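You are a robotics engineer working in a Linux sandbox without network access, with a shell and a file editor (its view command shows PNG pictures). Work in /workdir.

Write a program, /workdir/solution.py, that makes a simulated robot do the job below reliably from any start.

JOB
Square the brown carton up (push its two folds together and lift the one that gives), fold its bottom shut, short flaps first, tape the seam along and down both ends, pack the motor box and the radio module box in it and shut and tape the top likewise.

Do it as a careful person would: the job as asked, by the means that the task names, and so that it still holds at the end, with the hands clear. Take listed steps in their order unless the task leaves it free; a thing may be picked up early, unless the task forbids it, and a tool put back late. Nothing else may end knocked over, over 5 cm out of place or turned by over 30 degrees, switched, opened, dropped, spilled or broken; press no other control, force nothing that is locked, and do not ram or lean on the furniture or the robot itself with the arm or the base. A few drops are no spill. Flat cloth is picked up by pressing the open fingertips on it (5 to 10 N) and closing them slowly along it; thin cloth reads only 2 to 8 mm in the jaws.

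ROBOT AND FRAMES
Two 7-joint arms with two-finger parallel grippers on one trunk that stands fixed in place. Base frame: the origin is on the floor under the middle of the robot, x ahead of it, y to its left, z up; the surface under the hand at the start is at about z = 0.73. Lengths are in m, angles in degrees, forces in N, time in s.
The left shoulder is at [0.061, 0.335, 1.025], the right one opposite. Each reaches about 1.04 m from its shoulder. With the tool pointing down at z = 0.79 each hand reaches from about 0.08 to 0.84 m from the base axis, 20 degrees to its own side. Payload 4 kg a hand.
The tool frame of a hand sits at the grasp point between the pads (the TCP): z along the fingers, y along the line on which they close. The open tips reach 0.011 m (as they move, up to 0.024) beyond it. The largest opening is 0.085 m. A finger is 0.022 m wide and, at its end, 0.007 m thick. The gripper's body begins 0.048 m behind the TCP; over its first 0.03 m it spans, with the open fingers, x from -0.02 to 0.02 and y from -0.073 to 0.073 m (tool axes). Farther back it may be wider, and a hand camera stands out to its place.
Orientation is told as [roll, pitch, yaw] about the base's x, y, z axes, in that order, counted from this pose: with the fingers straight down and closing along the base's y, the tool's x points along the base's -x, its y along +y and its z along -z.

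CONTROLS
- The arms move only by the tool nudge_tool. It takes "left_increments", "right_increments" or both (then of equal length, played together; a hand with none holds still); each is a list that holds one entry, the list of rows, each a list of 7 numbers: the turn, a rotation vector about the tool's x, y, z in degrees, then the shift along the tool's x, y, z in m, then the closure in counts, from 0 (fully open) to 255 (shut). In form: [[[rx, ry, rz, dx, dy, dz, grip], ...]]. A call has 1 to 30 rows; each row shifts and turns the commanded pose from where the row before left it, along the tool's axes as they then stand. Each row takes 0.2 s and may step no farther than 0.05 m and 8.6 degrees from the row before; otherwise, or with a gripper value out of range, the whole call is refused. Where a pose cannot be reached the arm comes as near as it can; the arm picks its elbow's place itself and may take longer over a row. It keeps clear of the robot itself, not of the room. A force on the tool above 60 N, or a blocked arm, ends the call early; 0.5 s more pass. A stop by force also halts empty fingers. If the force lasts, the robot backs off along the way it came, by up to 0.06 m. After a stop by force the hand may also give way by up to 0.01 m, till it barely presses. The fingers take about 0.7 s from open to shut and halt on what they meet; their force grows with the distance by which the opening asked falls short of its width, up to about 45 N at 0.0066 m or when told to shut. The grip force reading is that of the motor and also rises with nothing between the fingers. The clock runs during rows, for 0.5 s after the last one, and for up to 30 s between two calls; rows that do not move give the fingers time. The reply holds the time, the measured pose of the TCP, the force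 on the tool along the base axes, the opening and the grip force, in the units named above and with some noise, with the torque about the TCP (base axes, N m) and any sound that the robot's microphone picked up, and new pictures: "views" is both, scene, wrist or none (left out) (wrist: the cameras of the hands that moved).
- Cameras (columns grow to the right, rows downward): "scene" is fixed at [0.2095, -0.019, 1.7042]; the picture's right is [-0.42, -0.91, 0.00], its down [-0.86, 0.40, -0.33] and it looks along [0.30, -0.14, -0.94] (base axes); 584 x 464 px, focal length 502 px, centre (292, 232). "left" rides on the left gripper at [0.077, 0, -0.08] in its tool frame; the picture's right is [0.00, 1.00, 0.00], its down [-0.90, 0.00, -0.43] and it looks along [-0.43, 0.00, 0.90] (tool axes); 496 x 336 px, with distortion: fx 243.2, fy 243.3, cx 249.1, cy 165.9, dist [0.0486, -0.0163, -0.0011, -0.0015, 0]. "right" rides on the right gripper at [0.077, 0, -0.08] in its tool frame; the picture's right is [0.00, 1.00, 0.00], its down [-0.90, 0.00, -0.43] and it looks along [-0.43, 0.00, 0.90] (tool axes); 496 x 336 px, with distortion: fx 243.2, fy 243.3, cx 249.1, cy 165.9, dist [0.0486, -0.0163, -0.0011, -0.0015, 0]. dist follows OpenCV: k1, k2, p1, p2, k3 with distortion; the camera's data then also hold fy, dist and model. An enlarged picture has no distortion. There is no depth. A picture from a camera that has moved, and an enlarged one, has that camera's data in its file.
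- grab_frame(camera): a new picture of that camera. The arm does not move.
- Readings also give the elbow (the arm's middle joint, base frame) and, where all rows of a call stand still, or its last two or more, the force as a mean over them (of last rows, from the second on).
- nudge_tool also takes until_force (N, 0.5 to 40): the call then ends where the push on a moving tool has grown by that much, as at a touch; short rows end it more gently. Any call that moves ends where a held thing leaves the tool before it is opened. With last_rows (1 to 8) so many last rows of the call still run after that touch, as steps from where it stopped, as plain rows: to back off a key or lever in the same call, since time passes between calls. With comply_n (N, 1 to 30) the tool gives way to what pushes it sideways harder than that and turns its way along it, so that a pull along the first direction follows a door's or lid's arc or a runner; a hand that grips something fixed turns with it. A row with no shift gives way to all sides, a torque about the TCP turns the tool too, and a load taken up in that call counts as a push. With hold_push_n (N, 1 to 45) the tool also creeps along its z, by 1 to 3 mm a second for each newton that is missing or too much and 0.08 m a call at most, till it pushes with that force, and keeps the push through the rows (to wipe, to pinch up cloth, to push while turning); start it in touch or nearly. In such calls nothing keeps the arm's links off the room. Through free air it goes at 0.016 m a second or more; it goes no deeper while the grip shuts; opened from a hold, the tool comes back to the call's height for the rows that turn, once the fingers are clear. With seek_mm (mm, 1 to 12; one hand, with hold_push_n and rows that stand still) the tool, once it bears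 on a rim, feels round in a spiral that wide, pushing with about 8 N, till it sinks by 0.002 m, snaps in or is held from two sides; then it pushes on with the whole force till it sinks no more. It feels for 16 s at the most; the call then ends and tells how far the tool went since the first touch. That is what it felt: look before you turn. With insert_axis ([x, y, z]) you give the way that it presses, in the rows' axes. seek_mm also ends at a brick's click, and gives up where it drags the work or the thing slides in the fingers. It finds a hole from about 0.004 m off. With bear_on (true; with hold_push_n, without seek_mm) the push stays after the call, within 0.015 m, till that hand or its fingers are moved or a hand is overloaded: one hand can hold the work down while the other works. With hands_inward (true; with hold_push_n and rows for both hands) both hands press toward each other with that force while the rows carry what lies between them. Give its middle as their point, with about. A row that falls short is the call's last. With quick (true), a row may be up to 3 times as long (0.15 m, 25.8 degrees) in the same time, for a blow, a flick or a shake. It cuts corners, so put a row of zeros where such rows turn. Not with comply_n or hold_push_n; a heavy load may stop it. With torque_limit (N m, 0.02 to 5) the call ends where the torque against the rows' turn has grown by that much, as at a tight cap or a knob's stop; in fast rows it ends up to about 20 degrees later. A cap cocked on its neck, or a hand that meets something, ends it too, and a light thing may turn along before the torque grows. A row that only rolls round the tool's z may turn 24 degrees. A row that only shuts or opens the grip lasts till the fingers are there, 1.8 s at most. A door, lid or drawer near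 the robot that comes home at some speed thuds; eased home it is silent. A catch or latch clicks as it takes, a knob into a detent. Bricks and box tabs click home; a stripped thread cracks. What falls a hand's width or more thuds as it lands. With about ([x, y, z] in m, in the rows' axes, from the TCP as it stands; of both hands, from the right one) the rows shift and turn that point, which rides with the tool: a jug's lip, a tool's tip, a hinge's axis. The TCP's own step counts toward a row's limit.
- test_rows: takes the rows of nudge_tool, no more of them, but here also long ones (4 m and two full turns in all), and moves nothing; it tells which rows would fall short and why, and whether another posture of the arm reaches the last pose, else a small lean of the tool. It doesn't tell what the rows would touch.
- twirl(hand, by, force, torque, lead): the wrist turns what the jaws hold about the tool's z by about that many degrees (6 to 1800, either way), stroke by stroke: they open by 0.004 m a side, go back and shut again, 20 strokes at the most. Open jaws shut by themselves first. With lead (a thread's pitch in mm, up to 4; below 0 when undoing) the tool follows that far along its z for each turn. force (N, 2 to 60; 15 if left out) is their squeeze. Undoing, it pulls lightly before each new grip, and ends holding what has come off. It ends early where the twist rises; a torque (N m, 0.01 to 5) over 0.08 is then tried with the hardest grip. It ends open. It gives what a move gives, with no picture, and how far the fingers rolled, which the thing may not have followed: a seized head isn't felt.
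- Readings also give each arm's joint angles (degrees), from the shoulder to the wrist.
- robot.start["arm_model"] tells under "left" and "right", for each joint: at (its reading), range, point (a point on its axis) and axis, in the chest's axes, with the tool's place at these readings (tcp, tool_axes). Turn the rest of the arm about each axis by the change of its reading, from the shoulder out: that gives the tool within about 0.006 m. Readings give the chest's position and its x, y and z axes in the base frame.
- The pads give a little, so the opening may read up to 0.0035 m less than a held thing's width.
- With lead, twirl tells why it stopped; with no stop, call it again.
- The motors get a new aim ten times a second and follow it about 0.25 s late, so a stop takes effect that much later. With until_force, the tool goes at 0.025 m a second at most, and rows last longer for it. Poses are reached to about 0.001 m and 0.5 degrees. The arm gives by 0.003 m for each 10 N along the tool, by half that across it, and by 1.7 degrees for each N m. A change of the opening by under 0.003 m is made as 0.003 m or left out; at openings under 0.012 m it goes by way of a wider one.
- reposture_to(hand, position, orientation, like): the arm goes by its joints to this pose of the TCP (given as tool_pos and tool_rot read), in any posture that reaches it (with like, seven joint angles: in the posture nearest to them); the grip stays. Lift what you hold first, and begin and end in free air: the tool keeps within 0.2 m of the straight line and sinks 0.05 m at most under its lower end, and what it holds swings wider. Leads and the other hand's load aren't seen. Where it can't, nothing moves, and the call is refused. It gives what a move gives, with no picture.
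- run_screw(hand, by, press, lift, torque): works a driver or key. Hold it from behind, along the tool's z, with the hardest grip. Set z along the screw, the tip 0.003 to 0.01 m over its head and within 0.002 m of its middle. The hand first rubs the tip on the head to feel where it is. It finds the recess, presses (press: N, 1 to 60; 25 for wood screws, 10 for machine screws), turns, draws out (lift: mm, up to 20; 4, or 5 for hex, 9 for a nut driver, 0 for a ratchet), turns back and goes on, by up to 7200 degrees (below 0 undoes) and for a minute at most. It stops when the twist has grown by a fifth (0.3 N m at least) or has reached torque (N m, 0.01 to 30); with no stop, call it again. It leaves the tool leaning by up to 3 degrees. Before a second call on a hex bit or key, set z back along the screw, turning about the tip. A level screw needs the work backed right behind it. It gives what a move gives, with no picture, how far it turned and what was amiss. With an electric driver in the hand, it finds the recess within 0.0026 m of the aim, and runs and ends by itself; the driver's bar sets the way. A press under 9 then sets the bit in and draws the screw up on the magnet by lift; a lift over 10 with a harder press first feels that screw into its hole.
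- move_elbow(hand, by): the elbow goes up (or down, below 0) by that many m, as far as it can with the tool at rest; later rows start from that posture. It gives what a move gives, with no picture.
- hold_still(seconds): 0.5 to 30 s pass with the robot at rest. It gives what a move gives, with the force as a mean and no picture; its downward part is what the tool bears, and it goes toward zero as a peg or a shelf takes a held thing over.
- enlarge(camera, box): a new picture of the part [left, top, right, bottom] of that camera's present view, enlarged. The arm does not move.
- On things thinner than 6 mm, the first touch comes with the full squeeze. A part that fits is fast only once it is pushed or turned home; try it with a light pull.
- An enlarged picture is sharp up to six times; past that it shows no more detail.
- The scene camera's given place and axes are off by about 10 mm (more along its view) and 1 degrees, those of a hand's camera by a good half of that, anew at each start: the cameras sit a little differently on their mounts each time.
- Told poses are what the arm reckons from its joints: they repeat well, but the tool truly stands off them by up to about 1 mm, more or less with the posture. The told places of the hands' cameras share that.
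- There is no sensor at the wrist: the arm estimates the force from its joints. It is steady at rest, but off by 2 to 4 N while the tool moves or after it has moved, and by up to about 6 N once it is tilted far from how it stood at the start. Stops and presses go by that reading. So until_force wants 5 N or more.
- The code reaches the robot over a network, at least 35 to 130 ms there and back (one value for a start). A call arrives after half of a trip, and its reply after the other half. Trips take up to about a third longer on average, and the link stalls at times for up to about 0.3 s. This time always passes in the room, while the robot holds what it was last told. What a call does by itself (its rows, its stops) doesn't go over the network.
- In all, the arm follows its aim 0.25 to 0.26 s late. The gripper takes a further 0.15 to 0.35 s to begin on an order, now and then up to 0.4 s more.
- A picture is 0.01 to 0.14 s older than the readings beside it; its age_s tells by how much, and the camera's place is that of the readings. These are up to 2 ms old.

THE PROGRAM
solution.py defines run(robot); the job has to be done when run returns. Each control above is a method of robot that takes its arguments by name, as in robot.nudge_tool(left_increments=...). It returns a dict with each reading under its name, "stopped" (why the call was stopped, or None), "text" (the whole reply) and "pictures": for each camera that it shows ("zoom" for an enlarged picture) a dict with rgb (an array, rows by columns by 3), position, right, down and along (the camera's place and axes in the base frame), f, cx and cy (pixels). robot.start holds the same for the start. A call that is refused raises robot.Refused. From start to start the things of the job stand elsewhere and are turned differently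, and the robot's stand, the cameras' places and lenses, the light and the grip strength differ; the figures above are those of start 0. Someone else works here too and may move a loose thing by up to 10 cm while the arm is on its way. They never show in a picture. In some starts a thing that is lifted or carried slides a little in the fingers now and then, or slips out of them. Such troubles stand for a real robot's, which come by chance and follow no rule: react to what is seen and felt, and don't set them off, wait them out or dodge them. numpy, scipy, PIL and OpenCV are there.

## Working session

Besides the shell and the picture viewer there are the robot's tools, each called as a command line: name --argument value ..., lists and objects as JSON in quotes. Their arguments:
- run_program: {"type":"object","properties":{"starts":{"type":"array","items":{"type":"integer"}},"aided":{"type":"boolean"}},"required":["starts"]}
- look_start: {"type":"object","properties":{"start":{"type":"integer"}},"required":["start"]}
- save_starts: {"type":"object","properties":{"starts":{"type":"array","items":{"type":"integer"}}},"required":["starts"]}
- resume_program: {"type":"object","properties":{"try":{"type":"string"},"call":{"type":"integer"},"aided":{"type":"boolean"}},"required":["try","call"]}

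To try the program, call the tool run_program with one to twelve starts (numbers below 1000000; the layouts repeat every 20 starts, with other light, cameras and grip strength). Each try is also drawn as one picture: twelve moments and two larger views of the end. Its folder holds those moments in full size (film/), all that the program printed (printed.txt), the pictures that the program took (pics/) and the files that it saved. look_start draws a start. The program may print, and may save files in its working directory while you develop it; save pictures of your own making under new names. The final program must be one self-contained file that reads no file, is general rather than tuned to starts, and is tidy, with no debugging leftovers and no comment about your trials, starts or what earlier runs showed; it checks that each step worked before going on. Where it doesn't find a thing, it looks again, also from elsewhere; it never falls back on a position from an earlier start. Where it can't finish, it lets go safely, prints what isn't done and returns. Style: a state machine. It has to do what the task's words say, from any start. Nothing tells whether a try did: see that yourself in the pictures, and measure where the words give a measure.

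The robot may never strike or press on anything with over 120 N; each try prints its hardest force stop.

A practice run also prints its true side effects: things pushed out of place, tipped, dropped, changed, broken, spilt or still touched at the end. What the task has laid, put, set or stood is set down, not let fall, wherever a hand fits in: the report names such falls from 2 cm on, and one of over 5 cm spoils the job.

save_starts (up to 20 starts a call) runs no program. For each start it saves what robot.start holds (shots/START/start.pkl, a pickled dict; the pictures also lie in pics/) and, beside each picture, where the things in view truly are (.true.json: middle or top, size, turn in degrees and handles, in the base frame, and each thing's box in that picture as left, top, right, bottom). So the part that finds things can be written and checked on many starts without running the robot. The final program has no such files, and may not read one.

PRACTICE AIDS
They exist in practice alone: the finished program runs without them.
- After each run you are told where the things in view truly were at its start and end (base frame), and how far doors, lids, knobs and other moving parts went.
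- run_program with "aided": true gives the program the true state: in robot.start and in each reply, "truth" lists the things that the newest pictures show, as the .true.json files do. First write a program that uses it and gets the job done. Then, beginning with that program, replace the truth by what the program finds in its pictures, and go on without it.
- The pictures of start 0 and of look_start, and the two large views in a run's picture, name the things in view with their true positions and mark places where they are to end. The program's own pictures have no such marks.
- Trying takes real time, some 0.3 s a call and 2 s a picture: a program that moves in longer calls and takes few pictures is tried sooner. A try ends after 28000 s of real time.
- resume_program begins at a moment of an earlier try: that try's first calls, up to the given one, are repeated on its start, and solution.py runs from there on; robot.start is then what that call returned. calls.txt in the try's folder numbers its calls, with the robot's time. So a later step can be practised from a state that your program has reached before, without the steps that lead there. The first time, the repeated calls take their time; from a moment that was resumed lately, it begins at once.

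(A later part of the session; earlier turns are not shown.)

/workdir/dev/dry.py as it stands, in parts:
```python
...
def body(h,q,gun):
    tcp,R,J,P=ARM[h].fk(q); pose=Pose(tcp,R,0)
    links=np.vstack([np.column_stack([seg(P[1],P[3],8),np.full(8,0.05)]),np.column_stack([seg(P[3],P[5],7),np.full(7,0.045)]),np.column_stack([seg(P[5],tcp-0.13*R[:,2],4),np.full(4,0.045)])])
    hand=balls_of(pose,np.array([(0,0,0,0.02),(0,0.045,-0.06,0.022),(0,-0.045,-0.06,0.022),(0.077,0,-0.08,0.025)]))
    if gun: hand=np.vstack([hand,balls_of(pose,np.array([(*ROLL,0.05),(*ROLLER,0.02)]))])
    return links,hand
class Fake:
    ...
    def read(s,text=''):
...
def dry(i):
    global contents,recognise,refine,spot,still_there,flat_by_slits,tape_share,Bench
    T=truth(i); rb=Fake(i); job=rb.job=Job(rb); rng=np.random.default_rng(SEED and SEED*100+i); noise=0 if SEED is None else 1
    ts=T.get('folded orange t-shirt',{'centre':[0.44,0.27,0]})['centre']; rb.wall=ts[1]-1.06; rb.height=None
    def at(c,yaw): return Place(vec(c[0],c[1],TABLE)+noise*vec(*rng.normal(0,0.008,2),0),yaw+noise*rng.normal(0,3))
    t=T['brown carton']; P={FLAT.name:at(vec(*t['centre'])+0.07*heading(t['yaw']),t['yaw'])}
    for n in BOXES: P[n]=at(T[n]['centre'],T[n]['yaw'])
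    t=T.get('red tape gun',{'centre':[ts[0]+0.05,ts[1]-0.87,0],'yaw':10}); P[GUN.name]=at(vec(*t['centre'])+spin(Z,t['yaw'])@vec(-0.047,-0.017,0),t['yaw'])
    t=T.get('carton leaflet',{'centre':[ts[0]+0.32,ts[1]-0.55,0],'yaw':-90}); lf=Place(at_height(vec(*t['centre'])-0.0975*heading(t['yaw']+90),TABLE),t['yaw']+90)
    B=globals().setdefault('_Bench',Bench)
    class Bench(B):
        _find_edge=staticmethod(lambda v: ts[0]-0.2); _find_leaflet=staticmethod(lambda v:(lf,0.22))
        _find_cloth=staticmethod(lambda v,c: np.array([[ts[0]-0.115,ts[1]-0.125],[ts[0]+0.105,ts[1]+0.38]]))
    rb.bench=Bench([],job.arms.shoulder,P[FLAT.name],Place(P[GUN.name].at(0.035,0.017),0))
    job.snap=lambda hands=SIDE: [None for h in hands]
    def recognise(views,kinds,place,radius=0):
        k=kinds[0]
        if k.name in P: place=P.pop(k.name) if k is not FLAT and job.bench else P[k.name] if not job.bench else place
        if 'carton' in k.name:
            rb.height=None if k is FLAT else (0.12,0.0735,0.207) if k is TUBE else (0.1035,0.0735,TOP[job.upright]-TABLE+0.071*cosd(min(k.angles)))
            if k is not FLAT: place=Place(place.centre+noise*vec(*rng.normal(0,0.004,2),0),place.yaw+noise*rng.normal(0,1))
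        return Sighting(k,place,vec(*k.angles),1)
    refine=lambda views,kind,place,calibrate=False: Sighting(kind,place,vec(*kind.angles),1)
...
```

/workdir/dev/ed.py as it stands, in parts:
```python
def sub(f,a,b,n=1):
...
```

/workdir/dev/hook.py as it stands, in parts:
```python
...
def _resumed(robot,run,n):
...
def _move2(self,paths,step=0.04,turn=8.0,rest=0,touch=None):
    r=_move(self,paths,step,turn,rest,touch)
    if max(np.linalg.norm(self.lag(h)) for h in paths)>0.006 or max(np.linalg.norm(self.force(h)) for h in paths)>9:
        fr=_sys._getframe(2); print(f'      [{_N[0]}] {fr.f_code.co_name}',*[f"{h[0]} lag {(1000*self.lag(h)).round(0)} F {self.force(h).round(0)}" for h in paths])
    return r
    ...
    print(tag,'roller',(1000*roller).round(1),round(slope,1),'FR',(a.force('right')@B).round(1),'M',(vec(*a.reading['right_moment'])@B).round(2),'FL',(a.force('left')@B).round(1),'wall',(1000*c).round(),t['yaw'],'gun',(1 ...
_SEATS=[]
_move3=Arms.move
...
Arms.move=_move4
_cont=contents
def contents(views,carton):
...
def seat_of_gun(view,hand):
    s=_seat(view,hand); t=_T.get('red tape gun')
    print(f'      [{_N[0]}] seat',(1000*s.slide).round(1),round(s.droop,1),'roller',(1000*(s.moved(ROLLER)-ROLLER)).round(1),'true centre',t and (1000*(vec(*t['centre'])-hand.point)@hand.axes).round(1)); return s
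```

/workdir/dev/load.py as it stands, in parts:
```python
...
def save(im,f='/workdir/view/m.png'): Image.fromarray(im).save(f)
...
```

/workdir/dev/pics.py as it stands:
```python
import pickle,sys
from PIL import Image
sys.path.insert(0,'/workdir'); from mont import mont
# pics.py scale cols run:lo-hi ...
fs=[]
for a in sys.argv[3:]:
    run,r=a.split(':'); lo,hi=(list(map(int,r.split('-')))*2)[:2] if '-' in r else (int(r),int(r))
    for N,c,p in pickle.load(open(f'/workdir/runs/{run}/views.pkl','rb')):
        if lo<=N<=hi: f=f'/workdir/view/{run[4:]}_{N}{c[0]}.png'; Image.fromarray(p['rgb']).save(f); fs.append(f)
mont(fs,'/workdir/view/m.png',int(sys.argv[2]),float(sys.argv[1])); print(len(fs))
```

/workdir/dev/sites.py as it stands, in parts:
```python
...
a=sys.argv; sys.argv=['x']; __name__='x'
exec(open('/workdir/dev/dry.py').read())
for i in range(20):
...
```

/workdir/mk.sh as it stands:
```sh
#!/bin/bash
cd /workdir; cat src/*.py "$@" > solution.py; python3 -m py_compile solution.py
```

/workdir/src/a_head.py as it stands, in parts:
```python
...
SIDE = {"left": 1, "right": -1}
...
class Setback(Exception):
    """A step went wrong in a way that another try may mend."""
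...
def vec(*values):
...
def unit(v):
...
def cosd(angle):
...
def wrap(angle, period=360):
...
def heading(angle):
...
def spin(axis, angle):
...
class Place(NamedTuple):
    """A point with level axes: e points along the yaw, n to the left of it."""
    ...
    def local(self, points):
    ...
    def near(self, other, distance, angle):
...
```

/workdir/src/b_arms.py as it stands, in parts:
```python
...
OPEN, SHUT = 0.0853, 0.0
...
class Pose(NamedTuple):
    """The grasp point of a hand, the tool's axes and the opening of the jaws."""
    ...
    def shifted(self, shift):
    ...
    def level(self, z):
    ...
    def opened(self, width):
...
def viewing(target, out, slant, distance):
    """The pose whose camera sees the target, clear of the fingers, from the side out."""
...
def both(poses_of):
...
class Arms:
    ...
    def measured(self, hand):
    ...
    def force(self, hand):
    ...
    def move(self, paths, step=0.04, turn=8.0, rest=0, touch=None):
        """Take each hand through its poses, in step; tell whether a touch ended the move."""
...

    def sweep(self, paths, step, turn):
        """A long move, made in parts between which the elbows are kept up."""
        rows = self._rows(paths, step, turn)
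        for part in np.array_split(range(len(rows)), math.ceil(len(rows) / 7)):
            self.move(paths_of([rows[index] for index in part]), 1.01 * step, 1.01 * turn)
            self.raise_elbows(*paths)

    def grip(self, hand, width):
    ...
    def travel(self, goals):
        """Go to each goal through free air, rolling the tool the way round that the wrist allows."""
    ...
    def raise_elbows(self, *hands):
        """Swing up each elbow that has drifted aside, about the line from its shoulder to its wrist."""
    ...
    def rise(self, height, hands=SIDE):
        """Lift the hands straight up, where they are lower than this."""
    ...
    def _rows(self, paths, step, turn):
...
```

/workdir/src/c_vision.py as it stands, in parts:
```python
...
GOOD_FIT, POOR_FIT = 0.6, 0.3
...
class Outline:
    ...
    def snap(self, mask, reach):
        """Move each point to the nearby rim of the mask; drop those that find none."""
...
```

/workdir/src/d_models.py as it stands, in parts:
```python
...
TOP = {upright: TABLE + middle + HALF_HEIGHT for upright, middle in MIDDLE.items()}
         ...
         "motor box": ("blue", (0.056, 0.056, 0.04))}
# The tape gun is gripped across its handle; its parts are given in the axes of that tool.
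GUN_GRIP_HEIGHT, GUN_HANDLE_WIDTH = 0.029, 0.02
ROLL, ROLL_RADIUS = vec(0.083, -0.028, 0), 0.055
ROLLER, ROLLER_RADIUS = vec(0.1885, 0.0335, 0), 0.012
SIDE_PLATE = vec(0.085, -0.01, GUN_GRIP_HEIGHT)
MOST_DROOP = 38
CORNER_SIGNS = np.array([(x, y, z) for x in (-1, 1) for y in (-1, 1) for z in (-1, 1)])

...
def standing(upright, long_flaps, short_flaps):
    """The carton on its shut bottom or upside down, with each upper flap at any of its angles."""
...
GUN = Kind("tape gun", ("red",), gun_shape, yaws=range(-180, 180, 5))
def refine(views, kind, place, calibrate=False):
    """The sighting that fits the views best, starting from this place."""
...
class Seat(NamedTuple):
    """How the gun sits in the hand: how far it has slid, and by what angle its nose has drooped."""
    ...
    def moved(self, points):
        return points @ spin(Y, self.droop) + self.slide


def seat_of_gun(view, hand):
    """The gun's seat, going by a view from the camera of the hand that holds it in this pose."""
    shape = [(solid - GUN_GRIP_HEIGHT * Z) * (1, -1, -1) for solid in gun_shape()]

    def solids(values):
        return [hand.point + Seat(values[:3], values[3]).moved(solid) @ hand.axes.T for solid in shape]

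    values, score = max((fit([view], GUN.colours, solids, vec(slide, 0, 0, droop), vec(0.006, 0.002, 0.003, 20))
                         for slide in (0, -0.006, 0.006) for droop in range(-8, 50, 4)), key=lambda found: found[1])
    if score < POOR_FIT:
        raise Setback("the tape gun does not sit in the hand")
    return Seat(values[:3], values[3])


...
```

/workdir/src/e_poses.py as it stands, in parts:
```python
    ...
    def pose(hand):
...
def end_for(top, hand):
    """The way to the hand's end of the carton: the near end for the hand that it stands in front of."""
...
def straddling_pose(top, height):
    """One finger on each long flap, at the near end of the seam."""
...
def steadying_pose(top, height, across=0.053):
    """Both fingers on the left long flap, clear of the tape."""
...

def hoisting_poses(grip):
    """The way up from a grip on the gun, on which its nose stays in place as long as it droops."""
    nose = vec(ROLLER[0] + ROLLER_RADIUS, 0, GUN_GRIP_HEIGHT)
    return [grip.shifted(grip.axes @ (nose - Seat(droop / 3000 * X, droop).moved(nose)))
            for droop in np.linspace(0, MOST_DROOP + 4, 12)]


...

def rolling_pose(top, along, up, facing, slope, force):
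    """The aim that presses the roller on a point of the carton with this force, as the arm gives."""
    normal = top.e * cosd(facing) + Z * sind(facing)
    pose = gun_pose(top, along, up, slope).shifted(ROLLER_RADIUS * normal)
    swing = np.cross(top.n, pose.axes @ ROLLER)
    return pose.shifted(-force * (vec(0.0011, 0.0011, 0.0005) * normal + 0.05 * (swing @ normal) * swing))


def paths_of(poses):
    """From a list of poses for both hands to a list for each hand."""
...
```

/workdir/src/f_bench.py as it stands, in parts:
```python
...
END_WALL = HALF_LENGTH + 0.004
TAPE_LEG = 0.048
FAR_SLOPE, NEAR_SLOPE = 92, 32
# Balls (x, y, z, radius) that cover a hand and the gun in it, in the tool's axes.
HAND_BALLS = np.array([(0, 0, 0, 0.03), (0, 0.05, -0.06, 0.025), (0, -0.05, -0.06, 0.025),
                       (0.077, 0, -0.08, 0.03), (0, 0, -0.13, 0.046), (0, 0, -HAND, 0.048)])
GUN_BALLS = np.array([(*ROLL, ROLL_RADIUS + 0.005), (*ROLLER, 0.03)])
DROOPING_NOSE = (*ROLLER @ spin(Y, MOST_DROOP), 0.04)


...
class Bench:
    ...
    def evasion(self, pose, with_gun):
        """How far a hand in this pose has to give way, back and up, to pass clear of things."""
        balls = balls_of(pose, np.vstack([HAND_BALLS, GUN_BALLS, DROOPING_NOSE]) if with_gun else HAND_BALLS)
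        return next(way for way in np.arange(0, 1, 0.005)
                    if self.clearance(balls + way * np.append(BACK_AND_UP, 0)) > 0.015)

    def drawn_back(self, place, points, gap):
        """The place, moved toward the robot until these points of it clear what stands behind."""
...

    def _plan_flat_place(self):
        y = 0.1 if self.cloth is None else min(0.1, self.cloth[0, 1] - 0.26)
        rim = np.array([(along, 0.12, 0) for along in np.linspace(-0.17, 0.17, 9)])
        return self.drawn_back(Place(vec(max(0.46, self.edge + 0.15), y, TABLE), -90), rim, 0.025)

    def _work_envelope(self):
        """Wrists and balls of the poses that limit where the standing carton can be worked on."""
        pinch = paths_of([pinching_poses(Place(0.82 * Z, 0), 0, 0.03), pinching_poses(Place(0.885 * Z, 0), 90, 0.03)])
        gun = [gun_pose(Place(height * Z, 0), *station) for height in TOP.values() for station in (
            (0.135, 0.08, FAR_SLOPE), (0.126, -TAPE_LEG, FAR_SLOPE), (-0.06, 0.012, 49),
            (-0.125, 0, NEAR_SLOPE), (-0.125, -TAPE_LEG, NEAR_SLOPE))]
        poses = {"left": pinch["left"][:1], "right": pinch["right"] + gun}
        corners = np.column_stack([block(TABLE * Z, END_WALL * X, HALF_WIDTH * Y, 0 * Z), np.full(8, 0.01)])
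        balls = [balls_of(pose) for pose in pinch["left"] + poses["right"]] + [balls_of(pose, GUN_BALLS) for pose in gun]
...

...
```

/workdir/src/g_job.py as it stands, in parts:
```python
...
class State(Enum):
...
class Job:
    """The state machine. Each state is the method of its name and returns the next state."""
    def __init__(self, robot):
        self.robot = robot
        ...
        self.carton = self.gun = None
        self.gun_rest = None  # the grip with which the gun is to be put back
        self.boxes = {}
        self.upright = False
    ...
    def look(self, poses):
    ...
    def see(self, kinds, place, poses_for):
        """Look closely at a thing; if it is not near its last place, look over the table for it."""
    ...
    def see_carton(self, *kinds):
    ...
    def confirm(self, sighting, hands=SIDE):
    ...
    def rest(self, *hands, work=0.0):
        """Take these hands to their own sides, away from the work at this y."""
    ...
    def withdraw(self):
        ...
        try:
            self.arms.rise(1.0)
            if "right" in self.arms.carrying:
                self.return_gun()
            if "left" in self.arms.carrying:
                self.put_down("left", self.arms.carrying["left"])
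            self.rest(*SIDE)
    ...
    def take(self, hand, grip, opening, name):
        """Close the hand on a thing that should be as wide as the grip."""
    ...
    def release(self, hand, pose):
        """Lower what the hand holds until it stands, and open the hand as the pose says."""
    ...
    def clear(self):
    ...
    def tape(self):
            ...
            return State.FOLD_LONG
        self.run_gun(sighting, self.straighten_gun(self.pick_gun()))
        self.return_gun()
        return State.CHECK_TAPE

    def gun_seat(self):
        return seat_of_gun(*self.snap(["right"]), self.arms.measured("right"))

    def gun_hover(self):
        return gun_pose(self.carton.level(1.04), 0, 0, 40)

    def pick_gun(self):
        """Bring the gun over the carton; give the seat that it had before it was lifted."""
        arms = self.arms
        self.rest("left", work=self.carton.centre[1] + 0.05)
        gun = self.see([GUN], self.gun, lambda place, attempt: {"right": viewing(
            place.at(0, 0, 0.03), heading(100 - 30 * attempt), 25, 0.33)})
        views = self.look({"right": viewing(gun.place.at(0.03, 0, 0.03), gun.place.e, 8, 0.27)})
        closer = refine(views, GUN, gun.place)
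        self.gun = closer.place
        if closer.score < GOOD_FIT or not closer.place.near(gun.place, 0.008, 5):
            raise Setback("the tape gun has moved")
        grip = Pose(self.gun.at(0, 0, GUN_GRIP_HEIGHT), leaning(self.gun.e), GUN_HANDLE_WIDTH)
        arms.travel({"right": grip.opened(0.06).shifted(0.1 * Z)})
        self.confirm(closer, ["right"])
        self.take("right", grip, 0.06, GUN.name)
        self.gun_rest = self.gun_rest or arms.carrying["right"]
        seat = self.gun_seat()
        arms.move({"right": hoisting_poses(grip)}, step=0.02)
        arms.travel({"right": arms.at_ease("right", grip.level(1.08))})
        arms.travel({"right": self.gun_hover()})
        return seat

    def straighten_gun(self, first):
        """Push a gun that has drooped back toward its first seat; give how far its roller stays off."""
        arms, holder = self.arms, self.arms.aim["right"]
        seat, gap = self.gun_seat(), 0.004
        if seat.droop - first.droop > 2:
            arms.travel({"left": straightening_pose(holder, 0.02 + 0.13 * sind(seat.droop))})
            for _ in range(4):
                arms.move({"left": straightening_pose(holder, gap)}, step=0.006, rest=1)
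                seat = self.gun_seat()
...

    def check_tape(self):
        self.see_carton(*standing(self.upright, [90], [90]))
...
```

View /workdir/view/m.png

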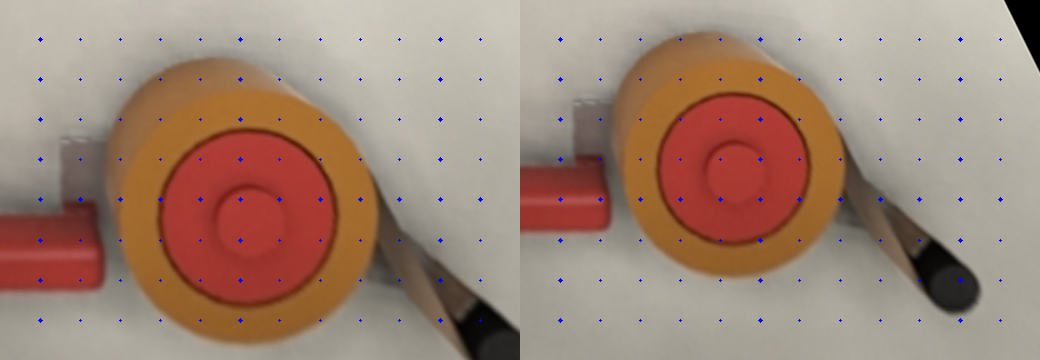

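```bash
cd /workdir; mkdir -p bak; cp -r src bak/src_069; cat dev/ed.py; cat > /tmp/e.py <<'EOF'
exec(open('/workdir/dev/ed.py').read())
sub(D,'''# The tape gun is gripped across its handle; its parts are given in the axes of that tool.
''','''# The tape gun's own axes: x along its handle toward the roller, z toward the side that it lies on.
''')
sub(D,'''SIDE_PLATE = vec(0.085, -0.01, GUN_GRIP_HEIGHT)
MOST_DROOP = 38
''','')
sub(D,'''        return points @ spin(Y, self.droop) + self.slide

''','''        return points @ spin(Y, self.droop) + self.slide

    def hand(self, gun):
        """The pose of the hand that holds the gun in this pose."""
        axes = gun.axes @ spin(Y, self.droop)
        return Pose(gun.point - axes @ self.slide, axes, gun.width)


# Pads that lie aslant on the front end of the handle let the roller press hardest.
GUN_SEAT = Seat(vec(-0.006, 0, 0.001), -12)

''')
sub(D,'''vec(slide, 0, 0, droop), vec(0.006, 0.002, 0.003, 20))
                         for slide in (0, -0.006, 0.006) for droop in range(-8, 50, 4)), key=lambda found: found[1])''',
'''vec(*GUN_SEAT.slide + slide * X, GUN_SEAT.droop + droop),
                             vec(0.006, 0.002, 0.003, 20))
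                         for slide in (0, -0.006, 0.006) for droop in range(-8, 40, 4)), key=lambda found: found[1])''')
s=open(E).read(); a=s.index('def hoisting_poses'); b=s.index('def rolling_pose')
s=s[:a]+'''def gun_axes(yaw, slope, roll):
    """The gun's axes: at a roll of 0 it lies on its side, at 90 its roller is level."""
    return spin(Z, yaw) @ spin(Y, slope) @ spin(X, roll + 180)


def resting_pose(nose, slope, roll):
    """The gun with the lower end of its roller resting on the table at this place."""
    axes = gun_axes(nose.yaw, slope, roll)
    rim = ROLLER_RADIUS * np.linalg.norm(axes[:2, 2]) + 0.003 * (slope > 0)
    return Pose(nose.at(0, 0, rim) - axes @ (ROLLER + GUN_GRIP_HEIGHT * Z), axes, SHUT)


def gun_pose(top, along, up, slope, across=0.0):
    """The gun's roller at this point, with its handle rising toward the robot by the slope."""
    axes = gun_axes(top.yaw, slope, 90)
    return Pose(top.at(along, across, up) - axes @ ROLLER, axes, SHUT)


'''+s[b:]
open(E,'w').write(s)
sub(F,'FAR_SLOPE, NEAR_SLOPE = 92, 32','FAR_SLOPE, NEAR_SLOPE = 80, 5\nBESIDE = -0.125  # across the carton, the line on which the gun passes it')
sub(F,'''GUN_BALLS = np.array([(*ROLL, ROLL_RADIUS + 0.005), (*ROLLER, 0.03)])
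DROOPING_NOSE = (*ROLLER @ spin(Y, MOST_DROOP), 0.04)
''','''GUN_BALLS = np.array([(*GUN_SEAT.moved(ROLL), ROLL_RADIUS + 0.005), (*GUN_SEAT.moved(ROLLER), 0.03)])
''')
sub(F,'[HAND_BALLS, GUN_BALLS, DROOPING_NOSE]','[HAND_BALLS, GUN_BALLS]')
sub(F,'''        gun = [gun_pose(Place(height * Z, 0), *station) for height in TOP.values() for station in (
            (0.135, 0.08, FAR_SLOPE), (0.126, -TAPE_LEG, FAR_SLOPE), (-0.06, 0.012, 49),
''','''        gun = [GUN_SEAT.hand(gun_pose(Place(height * Z, 0), *station)) for height in TOP.values() for station in (
            (0.13, -TAPE_LEG, FAR_SLOPE, BESIDE), (0.13, -TAPE_LEG, FAR_SLOPE), (-0.06, 0.012, 30),
''')
sub(F,'''    def _plan_flat_place(self):''','''    def gun_way(self, gun, carton):
        """The gun's poses from where it lies to where it is held on edge beside the carton.

        It is too heavy at the nose to be held out flat, so it is rolled on edge before that leaves the table.
        """
        outline = vec(*(vec(0, across, 0.02) for across in (0, 0.05, 0.1)))
        start = Place(gun.at(ROLLER[0], -ROLLER[1]), gun.yaw)

        def beside(roll):
            return self.drawn_back(Place(carton.at(0.02, -0.095 - 0.117 * cosd(roll)), carton.yaw), outline[:1], 0.03)

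        end = beside(0)
        slide = [self.drawn_back(Place(start.centre + share * (end.centre - start.centre),
                                       start.yaw + share * wrap(end.yaw - start.yaw)), outline, 0.02)
                 for share in np.linspace(0, 1, 12)]
        return ([resting_pose(start, slope, 0) for slope in (0, 2)] + [resting_pose(nose, 6, 0) for nose in slide]
                + [resting_pose(beside(roll), 6 + roll / 4, roll) for roll in range(5, 80, 5)]
                + [gun_pose(carton, 0.02, 0.04, 35, BESIDE)])

    def _plan_flat_place(self):''')
s=open(G).read(); a=s.index('        self.run_gun(sighting, self.straighten'); b=s.index('    def check_tape')
s=s[:a]+'''        self.pick_gun()
        self.run_gun(sighting)
        self.return_gun()
        return State.CHECK_TAPE

    def measure_seat(self):
        """Look how the gun sits in the hand now, as against how it looked when it was gripped."""
        seen = seat_of_gun(*self.snap(["right"]), self.arms.measured("right"))
        self.first_seat = self.first_seat or seen
        self.seat = Seat(*(now - first + meant for now, first, meant in zip(seen, self.first_seat, GUN_SEAT)))

    def guide_gun(self, poses, step, turn=6.0, rest=0):
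        self.arms.sweep({"right": [self.seat.hand(pose) for pose in poses]}, step, turn, rest)

    def pick_gun(self):
        arms = self.arms
        self.rest("left", work=self.carton.centre[1] + 0.05)
        gun = self.see([GUN], self.gun, lambda place, attempt: {"right": viewing(
            place.at(0, 0, 0.03), heading(100 - 30 * attempt), 25, 0.33)})
        views = self.look({"right": viewing(gun.place.at(0.03, 0, 0.03), gun.place.e, 8, 0.27)})
        closer = refine(views, GUN, gun.place)
        self.gun = closer.place
        if closer.score < GOOD_FIT or not closer.place.near(gun.place, 0.008, 5):
            raise Setback("the tape gun has moved")
        way = self.bench.gun_way(self.gun, self.carton)
        grip = GUN_SEAT.hand(way[0])
        arms.travel({"right": grip.opened(0.05).shifted(0.1 * Z)})
        self.confirm(closer, ["right"])
        self.take("right", grip.opened(GUN_HANDLE_WIDTH), 0.05, GUN.name)
        self.gun_rest, self.first_seat = self.gun_rest or self.gun, None
        self.measure_seat()
        self.guide_gun(way[1:], 0.02)

    def run_gun(self, sighting):
        """Lay one strip up the far wall, along the seam and down the near wall, and cut it."""
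        arms, top = self.arms, self.carton.level(TOP[self.upright])

        def swing(*stations, **pace):
            self.guide_gun([gun_pose(top, *station) for station in stations], **pace)

        def roll(*stations, **pace):
            self.guide_gun([rolling_pose(top, *station) for station in stations], **pace)

        arms.travel({"left": viewing(top.centre, heading(85), 50, 0.4)})
        swing((0.13, -TAPE_LEG, FAR_SLOPE + 4, BESIDE), step=0.02)
        self.confirm(sighting, ["left"])
        self.measure_seat()
        if abs(self.seat.droop - GUN_SEAT.droop) > 8 or np.linalg.norm(self.seat.slide - GUN_SEAT.slide) > 0.012:
            raise Setback("the tape gun has slid in the fingers")
        swing((0.13, -TAPE_LEG, FAR_SLOPE + 4), step=0.02)
        arms.travel({"left": straddling_pose(top, 0.09)})
        arms.move({"left": straddling_pose(top, -0.01)}, step=0.006, rest=2)
        arms.heard.clear()
        roll((END_WALL, -TAPE_LEG, 0, FAR_SLOPE, 6), step=0.004, rest=2)
        roll((END_WALL, -0.005, 0, FAR_SLOPE, 7.5), (END_WALL, -0.003, 30, FAR_SLOPE, 4), step=0.005)
        swing((0.108, 0.012, FAR_SLOPE), (0.094, 0.0135, FAR_SLOPE), step=0.005)
        roll((0.089, 0, 90, FAR_SLOPE, 8), (0.04, 0, 90, FAR_SLOPE, 8), step=0.005, rest=2)
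        arms.move({"left": [straddling_pose(top, 0.03), straddling_pose(top, 0.06).shifted(0.14 * top.n)]}, step=0.02)
        arms.travel({"left": steadying_pose(top, 0.04, 0.09)})
        arms.move({"left": [steadying_pose(top, 0.01), steadying_pose(top, -0.011)]}, step=0.005, rest=2)
        roll(*[(along, 0, 90, np.interp(along, [-0.1, 0.04], [25, FAR_SLOPE]), 7)
               for along in np.linspace(0.03, -0.1, 14)], step=0.006, turn=3, rest=1)
        swing((-0.118, 0.006, 15), (-0.124, -0.002, NEAR_SLOPE), (-0.124, -0.01, NEAR_SLOPE), step=0.006, turn=3)
        roll((-END_WALL, -0.01, 180, NEAR_SLOPE, 7.5), step=0.004, rest=1)
        roll((-END_WALL, -TAPE_LEG, 180, NEAR_SLOPE, 8), step=0.005, rest=1)
        roll(*[(-END_WALL, -TAPE_LEG, 180, slope, 5) for slope in range(14, 57, 6)], step=0.012, turn=3, rest=1)
        swing((-0.135, -TAPE_LEG, 55), (-0.135, -TAPE_LEG, 50, BESIDE), step=0.02)

    def return_gun(self):
        arms = self.arms
        arms.rise(1.0, ["left"])
        way, hand = self.bench.gun_way(self.gun_rest, self.carton)[::-1], arms.aim["right"]
        if self.carton.local(hand.point)[1] > BESIDE / 2:
            arms.rise(TOP[self.upright] + 0.27, ["right"])
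            arms.travel({"right": self.seat.hand(way[0]).level(arms.aim["right"].point[2])})
        self.measure_seat()
        nearest = np.argmin([np.linalg.norm(self.seat.hand(pose).wrist - hand.wrist) for pose in way])
        self.guide_gun(way[nearest * (hand.axes[2, 2] < -0.4):-1], 0.02)
        self.release("right", self.seat.hand(way[-1]).opened(0.05))
        self.gun, self.gun_rest = self.gun_rest, None
        arms.rise(0.93, ["right"])

'''+s[b:]
open(G,'w').write(s)
sub(G,'''        self.gun_rest = None  # the grip with which the gun is to be put back
''','''        self.gun_rest = None  # where the gun is to be put back
        self.seat = self.first_seat = None
''')
sub(G,'''            self.arms.rise(1.0)
            if "right" in self.arms.carrying:
                self.return_gun()
''','''            if "right" in self.arms.carrying:
                self.return_gun()
            self.arms.rise(1.0)
''')
sub(B,'''    def sweep(self, paths, step, turn):
        """A long move, made in parts between which the elbows are kept up."""
        rows = self._rows(paths, step, turn)
        for part in np.array_split(range(len(rows)), math.ceil(len(rows) / 7)):
            self.move(paths_of([rows[index] for index in part]), 1.01 * step, 1.01 * turn)
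            self.raise_elbows(*paths)
''','''    def sweep(self, paths, step, turn, rest=0):
        """A long move, made in parts between which the elbows are kept up."""
        rows = self._rows(paths, step, turn)
        rows += rows[-1:] * rest
        for part in np.array_split(range(len(rows)), math.ceil(len(rows) / (7 if step > 0.01 else 30))):
            self.move(paths_of([rows[index] for index in part]), 1.01 * step, 1.01 * turn)
            self.raise_elbows(*paths)
''')
EOF
python3 /tmp/e.py; python3 - <<'EOF'
s=open('/workdir/dev/dry.py').read()
s=s.replace("global contents,","global seat_of_gun,contents,").replace("    job.snap=lambda","    seat_of_gun=lambda v,h: GUN_SEAT\n    job.snap=lambda")
s=s.replace("np.array([(*ROLL,0.05),(*ROLLER,0.02)])","np.array([(*GUN_SEAT.moved(ROLL),0.05),(*GUN_SEAT.moved(ROLLER),0.02)])")
open('/workdir/dev/dry.py','w').write(s)
EOF
./mk.sh; time python3 dev/dry.py 12 2 7 2>&1 | cut -c1-170
```

```text
def sub(f,a,b,n=1):
    f='/workdir/'+f if not f.startswith('/') else f
    s=open(f).read(); assert s.count(a)>=1,(f,a); assert n==0 or s.count(a)==1,('multi',f,a); s=s.replace(a,b); open(f,'w').write(s)
A,B,C,D,E,F,G=['src/'+x+'.py' for x in 'a_head b_arms c_vision d_models e_poses f_bench g_job'.split()]
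== 12: site [0.47 0.  ] 17 m=0.039 flat [0.46  0.033] t=761 calls=377 []
     tape:377/run_gun:420/swing:414/guide_gun:388 rJ6hi=117
     tape:377/run_gun:429/roll:417/guide_gun:388 rcarton=-13
     tape:377/run_gun:430/roll:417/guide_gun:388 rcarton=-13
     tape:377/run_gun:441/roll:417/guide_gun:388 rcarton=-3
     U.tape:377/run_gun:429/roll:417/guide_gun:388 rcarton=-13
     U.tape:377/run_gun:430/roll:417/guide_gun:388 rcarton=-13
     U.tape:377/run_gun:441/roll:417/guide_gun:388 rcarton=-3
== 2: site [ 0.49 -0.03] 14 m=0.037 flat [ 0.49  -0.017] t=816 calls=403 []
     tape:377/run_gun:429/roll:417/guide_gun:388 rcarton=-13
     tape:377/run_gun:430/roll:417/guide_gun:388 rcarton=-13
     tape:377/run_gun:441/roll:417/guide_gun:388 rcarton=-3
     U.tape:377/run_gun:420/swing:414/guide_gun:388 rJ6hi=117
     U.tape:377/run_gun:429/roll:417/guide_gun:388 rcarton=-13
     U.tape:377/run_gun:430/roll:417/guide_gun:388 rcarton=-13
     U.tape:377/run_gun:441/roll:417/guide_gun:388 rcarton=-3
== 7: site [0.38 0.2 ] 4 m=0.002 flat [0.39  0.033] t=885 calls=428 []
     fold_long:341/see_standing:101/T arms=-3
     tape:377/run_gun:426/T arms=6
     tape:377/run_gun:429/roll:417/guide_gun:388 rcarton=-13
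     tape:377/run_gun:430/roll:417/guide_gun:388 rcarton=-13
     tape:377/run_gun:433 lJ2=-14
     tape:377/run_gun:441/roll:417/guide_gun:388 rcarton=-3
     tape:377/run_gun:442/swing:414/guide_gun:388 rJ4hi=145 rSHORT=34 relbow=0.86 rJ5=173
     tape:378/return_gun:453/guide_gun:388 rSHORT=19 rJ4hi=145 rJ5=175 relbow=0.84 rJ6=-67 rJ7=175
     tape:378/return_gun:454/release:150 rJ6=-57 rJ7=175
     tape:378/return_gun:454/release:152 rJ6=-54 rJ7=174
     tape:378/return_gun:456 rJ6=-79 rJ7=175
     check_tape:459/rest:117/T rJ6=-92 rJ7=175
     check_tape:459/rest:120 rREPOSTURE=0.38
     turn:474/carry_carton:173 lleaf/cloth=2
     turn:474/carry_carton:175 lleaf/cloth=2
     U.fold_long:341/see_standing:101/T arms=14
     U.tape:377/run_gun:429/roll:417/guide_gun:388 rcarton=-13
     U.tape:377/run_gun:430/roll:417/guide_gun:388 rcarton=-13
     U.tape:377/run_gun:441/roll:417/guide_gun:388 rcarton=-3
     U.tape:377/run_gun:442/swing:414/guide_gun:388 rJ4hi=145 rSHORT=8 relbow=0.88
     U.tape:378/return_gun:453/guide_gun:388 relbow=0.78 rJ6=-67 rtable=5 rJ5=175 rJ7=175
     U.tape:378/return_gun:454/release:150 rJ6=-57 rJ7=175
     U.tape:378/return_gun:454/release:152 rJ6=-54 rJ7=175
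     U.tape:378/return_gun:456 rJ6=-79 rJ7=175
     U.check_tape:459/rest:117/T rJ6=-92 rJ7=175
     U.check_tape:459/rest:120 rREPOSTURE=0.38
real	0m16.456s
user	0m16.556s
sys	0m0.040s
```

```bash
cd /workdir; python3 - <<'EOF'
s=open('dev/hook.py').read()
a=s.index('_SEATS=[]'); b=s.index('_cont=contents')
s=s[:a]+'''_guide=Job.guide_gun
def _guide2(self,*p,**k):
    a=self.arms; n=len(a.heard); _guide(self,*p,**k); top=self.carton.level(TOP[self.upright]); B=spin(Z,top.yaw); m=a.measured('right'); G=m.axes@spin(Y,-self.seat.droop)
    print(f'        [{_N[0]}] roller',(1000*top.local(m.point+m.axes@self.seat.moved(ROLLER))).round(),round(math.degrees(math.atan2(-G[2,0],G[:,0]@top.e))),'FR',(a.force('right')@B).round(1),'Mz',round(vec(*a.reading['right_moment'])@G[:,2],2),'FL',(a.force('left')@B).round(0),'w',m.width,'J6',int(a.reading['right_joint angles'][5]),' '.join(a.heard[n:]))
Job.guide_gun=_guide2
'''+s[b:]
s=s.replace("'roller',(1000*(s.moved(ROLLER)-ROLLER)).round(1),","'roller',(1000*(s.moved(ROLLER)-GUN_SEAT.moved(ROLLER))).round(1),")
s=s.replace("fr=_sys._getframe(2); print(f'      [{_N[0]}] {fr.f_code.co_name}'","fr=_sys._getframe(1); fr.f_code.co_name!='sweep' and print(f'      [{_N[0]}] {fr.f_code.co_name}'")
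s+='''
def _legs(job,robot):
    job.see_carton(*standing(job.upright,[90,45],[90])); top=job.carton.level(TOP[job.upright]); ims=[]
    ends = both(lambda hand: end_for(top, hand))
    views = job.look(both(lambda hand: viewing(top.at(0, 0, -0.03) + 0.1 * ends[hand], unit(ends[hand] + 1.2 * SIDE[hand] * top.n), 58, 0.25)))
'''
open('dev/hook.py','w').write(s)
EOF
cat > dev/x.py <<'EOF'

def experiment(robot):
    job,st=_resumed(robot,'059_start12',211); job.tape(); _legs(job,robot)
EOF
./mk.sh dev/hook.py dev/x.py
```

```text
(no output)
```

resume_program --try "059_start12" --call 211 --aided true

```text
start 12: the program ran to its end; ended at 518 s after 86 calls; force stops 0; side effects: none; picture: runs/074_start12/film.png
truly, at the start (base frame, m): brown carton middle [0.489, -0.116, 0.732], turned 15.0 degrees; motor box middle [0.571, 0.103, 0.75], turned -5.0 degrees; brown carton inside top [0.5, -0.157, 0.803], turned 15.0 degrees; radio module box middle [0.498, 0.212, 0.746], turned 140.0 degrees; brown carton left bottom flap middle [0.48, -0.201, 0.738], turned to 0.0 degrees (shut 90.0, open 0.0); brown carton left wall middle [0.46, -0.124, 0.738], turned to 2.0 degrees (shut 90.0, open 0.0); folded orange t-shirt middle [0.49, 0.418, 0.761], turned -89.0 degrees; brown carton front bottom flap middle [0.511, -0.197, 0.732], turned to 0.0 degrees (shut 90.0, open 0.0); brown carton left top flap middle [0.44, -0.046, 0.738], turned to 0.0 degrees (shut 90.0, open 0.0); brown carton back top flap middle [0.603, 0.001, 0.741], turned to 0.0 degrees (shut 90.0, open 0.0); folded orange t-shirt middle [0.493, 0.422, 0.74], turned -91.0 degrees; brown carton front top flap middle [0.468, -0.035, 0.732], turned to 0.0 degrees (shut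 90.0, open 0.0); brown carton right top flap middle [0.633, 0.004, 0.734], turned to -0.0 degrees (shut 90.0, open 0.0); red tape gun middle [0.529, -0.369, 0.759], turned 16.0 degrees; brown carton back bottom flap middle [0.646, -0.162, 0.741], turned to 0.0 degrees (shut 90.0, open 0.0); brown carton back wall middle [0.625, -0.081, 0.741], turned to 178.0 degrees (shut 90.0, open 0.0)
truly, at the end (base frame, m): brown carton middle [0.45, 0.039, 0.849], turned -159.0 degrees; brown carton inside top [0.476, -0.028, 0.891], turned -159.0 degrees; radio module box middle [0.665, 0.333, 0.746], turned -90.0 degrees; brown carton back bottom flap middle [0.489, -0.062, 0.897], turned to 90.1 degrees (shut 90.0, open 0.0); brown carton right bottom flap middle [0.414, -0.052, 0.893], turned to 89.9 degrees (shut 90.0, open 0.0); brown carton left bottom flap middle [0.537, -0.004, 0.893], turned to 89.9 degrees (shut 90.0, open 0.0); brown carton back wall middle [0.502, -0.095, 0.849], turned to 90.3 degrees (shut 90.0, open 0.0); brown carton left wall middle [0.571, 0.009, 0.849], turned to 89.7 degrees (shut 90.0, open 0.0); brown carton right wall middle [0.381, -0.065, 0.849], turned to 89.7 degrees (shut 90.0, open 0.0); brown carton front bottom flap middle [0.463, 0.006, 0.897], turned to 90.3 degrees (shut 90.0, open 0.0); brown carton left top flap middle [0.571, 0.009, 0.769], turned to 0.0 degrees (shut 90.0, open 0.0); brown carton back top flap middle [0.501, -0.094, 0.765], turned to 1.1 degrees (shut 90.0, open 0.0); brown carton right top flap middle [0.381, -0.065, 0.769], turned to 0.2 degrees (shut 90.0, open 0.0); brown carton front top flap middle [0.45, 0.038, 0.765], turned to 1.2 degrees (shut 90.0, open 0.0); red tape gun middle [0.533,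 -0.366, 0.759], turned 16.0 degrees; carton leaflet middle [0.858, -0.04, 0.863], turned -85.0 degrees
truly, parts that move: brown carton left bottom flap turns from 90 (shut) to 0 (open) degrees: 0 at the start, 0 to 90 on the way, 89.9 at the end; brown carton left wall turns from 90 (shut) to 0 (open) degrees: 2 at the start, 2 to 89.7 on the way, 89.7 at the end; brown carton front bottom flap turns from 90 (shut) to 0 (open) degrees: 0 at the start, 0 to 90.3 on the way, 90.3 at the end; brown carton left top flap turns from 90 (shut) to 0 (open) degrees: 0 at the start, 0 to 0 on the way, 0 at the end; brown carton back top flap turns from 90 (shut) to 0 (open) degrees: 0 at the start, -0.3 to 1.1 on the way, 1.1 at the end; brown carton front top flap turns from 90 (shut) to 0 (open) degrees: 0 at the start, -0.2 to 1.4 on the way, 1.2 at the end; brown carton right top flap turns from 90 (shut) to 0 (open) degrees: -0 at the start, -0 to 0.2 on the way, 0.2 at the end; brown carton back bottom flap turns from 90 (shut) to 0 (open) degrees: 0 at the start, 0 to 90.3 on the way, 90.1 at the end
```

```bash
cd /workdir; cut -c1-200 runs/074_start12/log.txt | tail -50
```

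```text
   [211] t=362 [41, 8, 21, 104, -33, 51, -113] [18, 27, 16, 77, -36, 85, -67]
   [214] saw upturned carton [ 0.469 -0.03 ] 20.5 [41. 69. 42. 70.] q=0.94 moved 1 err [-1.  -0.5] 0.5 BBF39 BTF-0 BW91 FBF40 FTF1 LBF87 LTF0 LW89 RBF86 RTF0 RW89 (1.6s)
   [221] saw tape gun [ 0.489 -0.398] 16.1 [] q=0.87 moved 37 err [ 0.4 -0.1] 0.1  (0.1s)
      [226] confirm tape gun 136/143
      [230] seat [-4.2 -1.4  3.2] -11.5 roller [ 2.1 -1.4  3.9] true centre [ 43.  -17.3  -8.2]
        [235] roller [  20. -125. -130.] 35 FR [ 1.6  1.2 -4.6] Mz 0.52 FL [0. 1. 2.] w 0.022 J6 104 
        [244] roller [ 129. -125.  -49.] 84 FR [ 1.4  0.1 -4.3] Mz 0.24 FL [1. 2. 0.] w 0.022 J6 111 
      [245] confirm upturned carton 150/154
      [246] seat [5.3 0.7 3.1] -6.8 roller [14.1  0.7 18.9] true centre [ 52.2 -16.6  -4.3]
        [248] roller [130.   0. -49.] 84 FR [ 1.  -0.8 -4.5] Mz 0.33 FL [1. 2. 0.] w 0.022 J6 100 
      [251] run_gun l lag [ 1. -1.  7.] F [ 1.  1. 12.]
        [252] roller [103.  -2. -49.] 79 FR [ 7.3  0.6 -4.4] Mz -0.37 FL [-2.  1. 12.] w 0.0231 J6 101 
        [253] roller [105.  -1.   2.] 80 FR [ 2.4 -0.2 -3.5] Mz 0.01 FL [-1.  1. 12.] w 0.0227 J6 101 rip
        [254] roller [93. -1. 15.] 81 FR [ 1.5  0.7 -0.9] Mz 0.22 FL [-1.  1. 12.] w 0.022 J6 101 rip
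        [255] roller [42.  2. 14.] 80 FR [ 4.2  1.1 10. ] Mz -0.02 FL [-1.  1. 11.] w 0.022 J6 100 rip rip
      [256] stop: stopped in row 3 (left hand): the held thing left the tool; the commanded pose is now the measured one
      [262] run_gun l lag [ 0. -0.  9.] F [-3.  1. 17.]
        [265] roller [-104.   -1.    2.] 24 FR [ 3.  -0.   0.9] Mz -0.34 FL [-2.  2. 17.] w 0.0227 J6 84 rip rip rip rip rip rip rip rip
        [267] roller [-124.   -1.  -11.] 5 FR [ 0.6 -3.8 -3.8] Mz 0.55 FL [-2.  1. 17.] w 0.022 J6 71 
        [268] roller [-110.    1.   -9.] 6 FR [-4.7 -1.1 -4.2] Mz 0.73 FL [ 1.  3. 15.] w 0.0224 J6 75 rip
        [269] roller [-109.    2.  -46.] 5 FR [-5.5  1.3 -3.3] Mz 0.66 FL [ 2.  2. 15.] w 0.0224 J6 72 rip
      [272] heard: snap
        [273] roller [-104.   -1.  -46.] 56 FR [-0.2  1.5 -4.8] Mz 0.77 FL [ 1.  2. 15.] w 0.0234 J6 98 snap
        [275] roller [-134. -125.  -49.] 50 FR [ 1.5  0.1 -4.6] Mz 0.45 FL [ 1.  2. 16.] w 0.022 J6 106 
      [277] seat [6.8 0.6 2.4] -3.9 roller [16.5  0.6 27.6] true centre [ 55.3 -16.8  -3.9]
        [283] roller [  76. -401. -136.] 2 FR [ 0.8 -2.  -3.8] Mz 0.0 FL [-0.  2.  2.] w 0.022 J6 40 
      [284] stop: stopped in row 3 (right hand): the force on the tool changed by as much as was asked; the commanded pose now lies on the row's lin
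   heard {'snap': 1, 'rip': 14}
   [294] saw upturned carton [ 0.475 -0.027] 21.2 [80. 90. 88. 90.] q=0.82 moved 6 err [-1.4  1.2] 0.2 BBF90 BTF1 BW90 FBF90 FTF1 LBF90 LTF0 LW90 RBF90 RTF0 RW90 (0.7s)
```

```bash
cd /workdir; python3 dev/pics.py 1 2 074_start12:295-300; python3 - <<'EOF'
from PIL import Image
a=Image.open('/workdir/view/m.png'); b=Image.open('/workdir/runs/074_start12/film.png').crop((0,0,1280,600)).resize((992,465))
c=Image.new('RGB',(992,a.height+465)); c.paste(a,(0,0)); c.paste(b,(0,a.height)); c.save('/workdir/view/m.png')
EOF
```

```text
2
```

View /workdir/view/m.png

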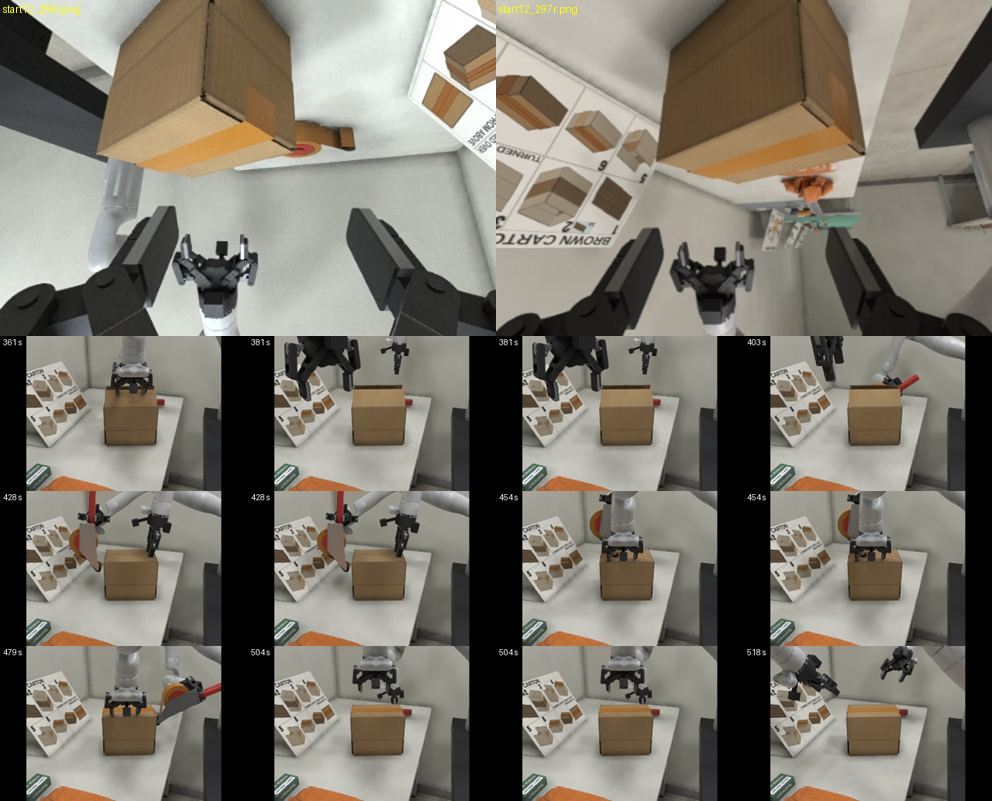

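```bash
cd /workdir; sed -n 1,110p src/c_vision.py
```

```text
# --------------------------------------------------------------------------------- vision

# Ranges of log(red / green) and log(green / blue), with the table taken as white.
COLOURS = {
    "card": ((0.11, 0.33), (0.16, 0.52)),
    "tape": ((0.33, 0.51), (0.40, 0.80)),
    "roll": ((0.30, 0.52), (0.52, 1.20)),
    "orange": ((0.49, 0.80), (0.48, 1.20)),
    "red": ((0.40, 2.00), (-0.15, 0.22)),
    "green": ((-0.80, -0.07), (-0.04, 0.40)),
    "blue": ((-0.90, -0.04), (-1.20, -0.14)),
}
# Spread of a camera's error: shift (3), turn (3) and the pixels by which dark things look wider.
CAMERA_SPREAD = vec(0.005, 0.005, 0.006, 0.6, 0.6, 0.6, 0.3)
GOOD_FIT, POOR_FIT = 0.6, 0.3


class Camera:
    """What has been learnt about one hand camera: its white and the error of its mount."""

    def __init__(self, picture):
        rgb = cv2.GaussianBlur(picture["rgb"].astype(np.float32), (0, 0), 1.5).reshape(-1, 3) + 4
        grey = np.abs(np.diff(np.log(rgb), axis=1)).max(axis=1) < 0.2
        bright = rgb.sum(axis=1) > np.median(rgb[grey].sum(axis=1))
        self.white = np.median(rgb[grey & bright], axis=0)
        self.error = np.zeros(7)


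class View:
    """One picture, free of distortion and colour cast, with the pose it was taken from."""

    def __init__(self, picture, camera):
        self.camera = camera
        self.focal = vec(picture["f"], picture.get("fy", picture["f"]))
        self.middle = vec(picture["cx"], picture["cy"]) - 0.5
        self.position = vec(*picture["position"])
        self.axes = frame(vec(*picture["along"]), vec(*picture["right"]))
        matrix = np.vstack([np.column_stack([np.diag(self.focal), self.middle]), Z])
        rgb = cv2.undistort(picture["rgb"], matrix, vec(*picture.get("dist", [0] * 5)))
        self.rgb = (rgb.astype(np.float32) + 4) / camera.white
        self.size = vec(*rgb.shape[1::-1])
        smooth = cv2.GaussianBlur(self.rgb, (0, 0), 0.8)
        self.chroma = -np.diff(np.log(smooth), axis=2)
        self.light = smooth.mean(axis=2)
        fingers = (np.abs(self.chroma).max(axis=2) < 0.14) & (self.light < 0.5)
        fingers[:int(0.58 * len(rgb))] = False
        self.hidden = cv2.dilate((fingers | (rgb.max(axis=2) == 0)).astype(np.uint8), np.ones((5, 5)))

    def mask(self, colours):
        found = np.zeros(self.light.shape, bool)
        for colour in colours:
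            low, high = np.transpose(COLOURS[colour])
            found |= ((self.chroma > low) & (self.chroma < high)).all(axis=2)
        return cv2.morphologyEx((found & (self.light > 0.1)).astype(np.uint8), cv2.MORPH_OPEN,
                                np.ones((3, 3)))

    def _true(self):
        error = self.camera.error
        return self.position + self.axes @ error[:3], turned(self.axes, error[3:6])

    def project(self, points):
        position, axes = self._true()
        seen = (points - position) @ axes
        return seen[..., :2] / np.maximum(seen[..., 2:], 0.01) * self.focal + self.middle

    def rays(self, pixels):
        position, axes = self._true()
        return position, np.column_stack([(pixels - self.middle) / self.focal, np.ones(len(pixels))]) @ axes.T

    def on_level(self, pixels, z):
        position, rays = self.rays(pixels)
        return position + rays * (z - position[2]) / np.minimum(rays[:, 2:], -0.01)

    def sample(self, image, pixels, outside=0.0):
        """Values of an image at these pixels, which may lie between its own."""
        grid = pixels.reshape(-1, pixels.shape[-2], 2).astype(np.float32)
        values = cv2.remap(image.astype(np.float32), grid, None, cv2.INTER_LINEAR, borderValue=outside)
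        return values.reshape(pixels.shape[:-1] + image.shape[2:])

    def patches(self, colours, z):
        """Middle and area, on the level z, of each patch of these colours, largest first."""
        found = []
        joined = cv2.morphologyEx(self.mask(colours), cv2.MORPH_CLOSE, np.ones((5, 5)))
        for contour in cv2.findContours(joined, cv2.RETR_EXTERNAL, cv2.CHAIN_APPROX_SIMPLE)[0]:
            rim = self.on_level(contour[:, 0].astype(float), z)[:, :2].astype(np.float32)
            moments = cv2.moments(rim)
            if moments["m00"] > 1e-4 and np.abs(rim).max() < 1.3:
                found.append(Patch(moments["m00"], vec(moments["m10"] / moments["m00"],
                                                       moments["m01"] / moments["m00"], z), rim))
        return sorted(found, key=lambda patch: -patch.area)


class Patch(NamedTuple):
    area: float
    middle: np.ndarray
    rim: np.ndarray


class Outline:
    """Points on the outline of convex solids in one view, each tied to two of their corners."""

    def __init__(self, view, solids, spacing=4.0):
        self.view = view
        cover = np.zeros(view.light.shape, np.uint8)
        ends, shares, normals, first = [], [], [], 0
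        for solid in solids:
            pixels = view.project(solid).clip(-3000, 3000)
            hull = cv2.convexHull(pixels.astype(np.float32), returnPoints=False)[:, 0]
            cv2.fillConvexPoly(cover, np.round(pixels[hull] * 16).astype(np.int32), 1, shift=4)
            for start, end in zip(hull, np.roll(hull, -1)):
```

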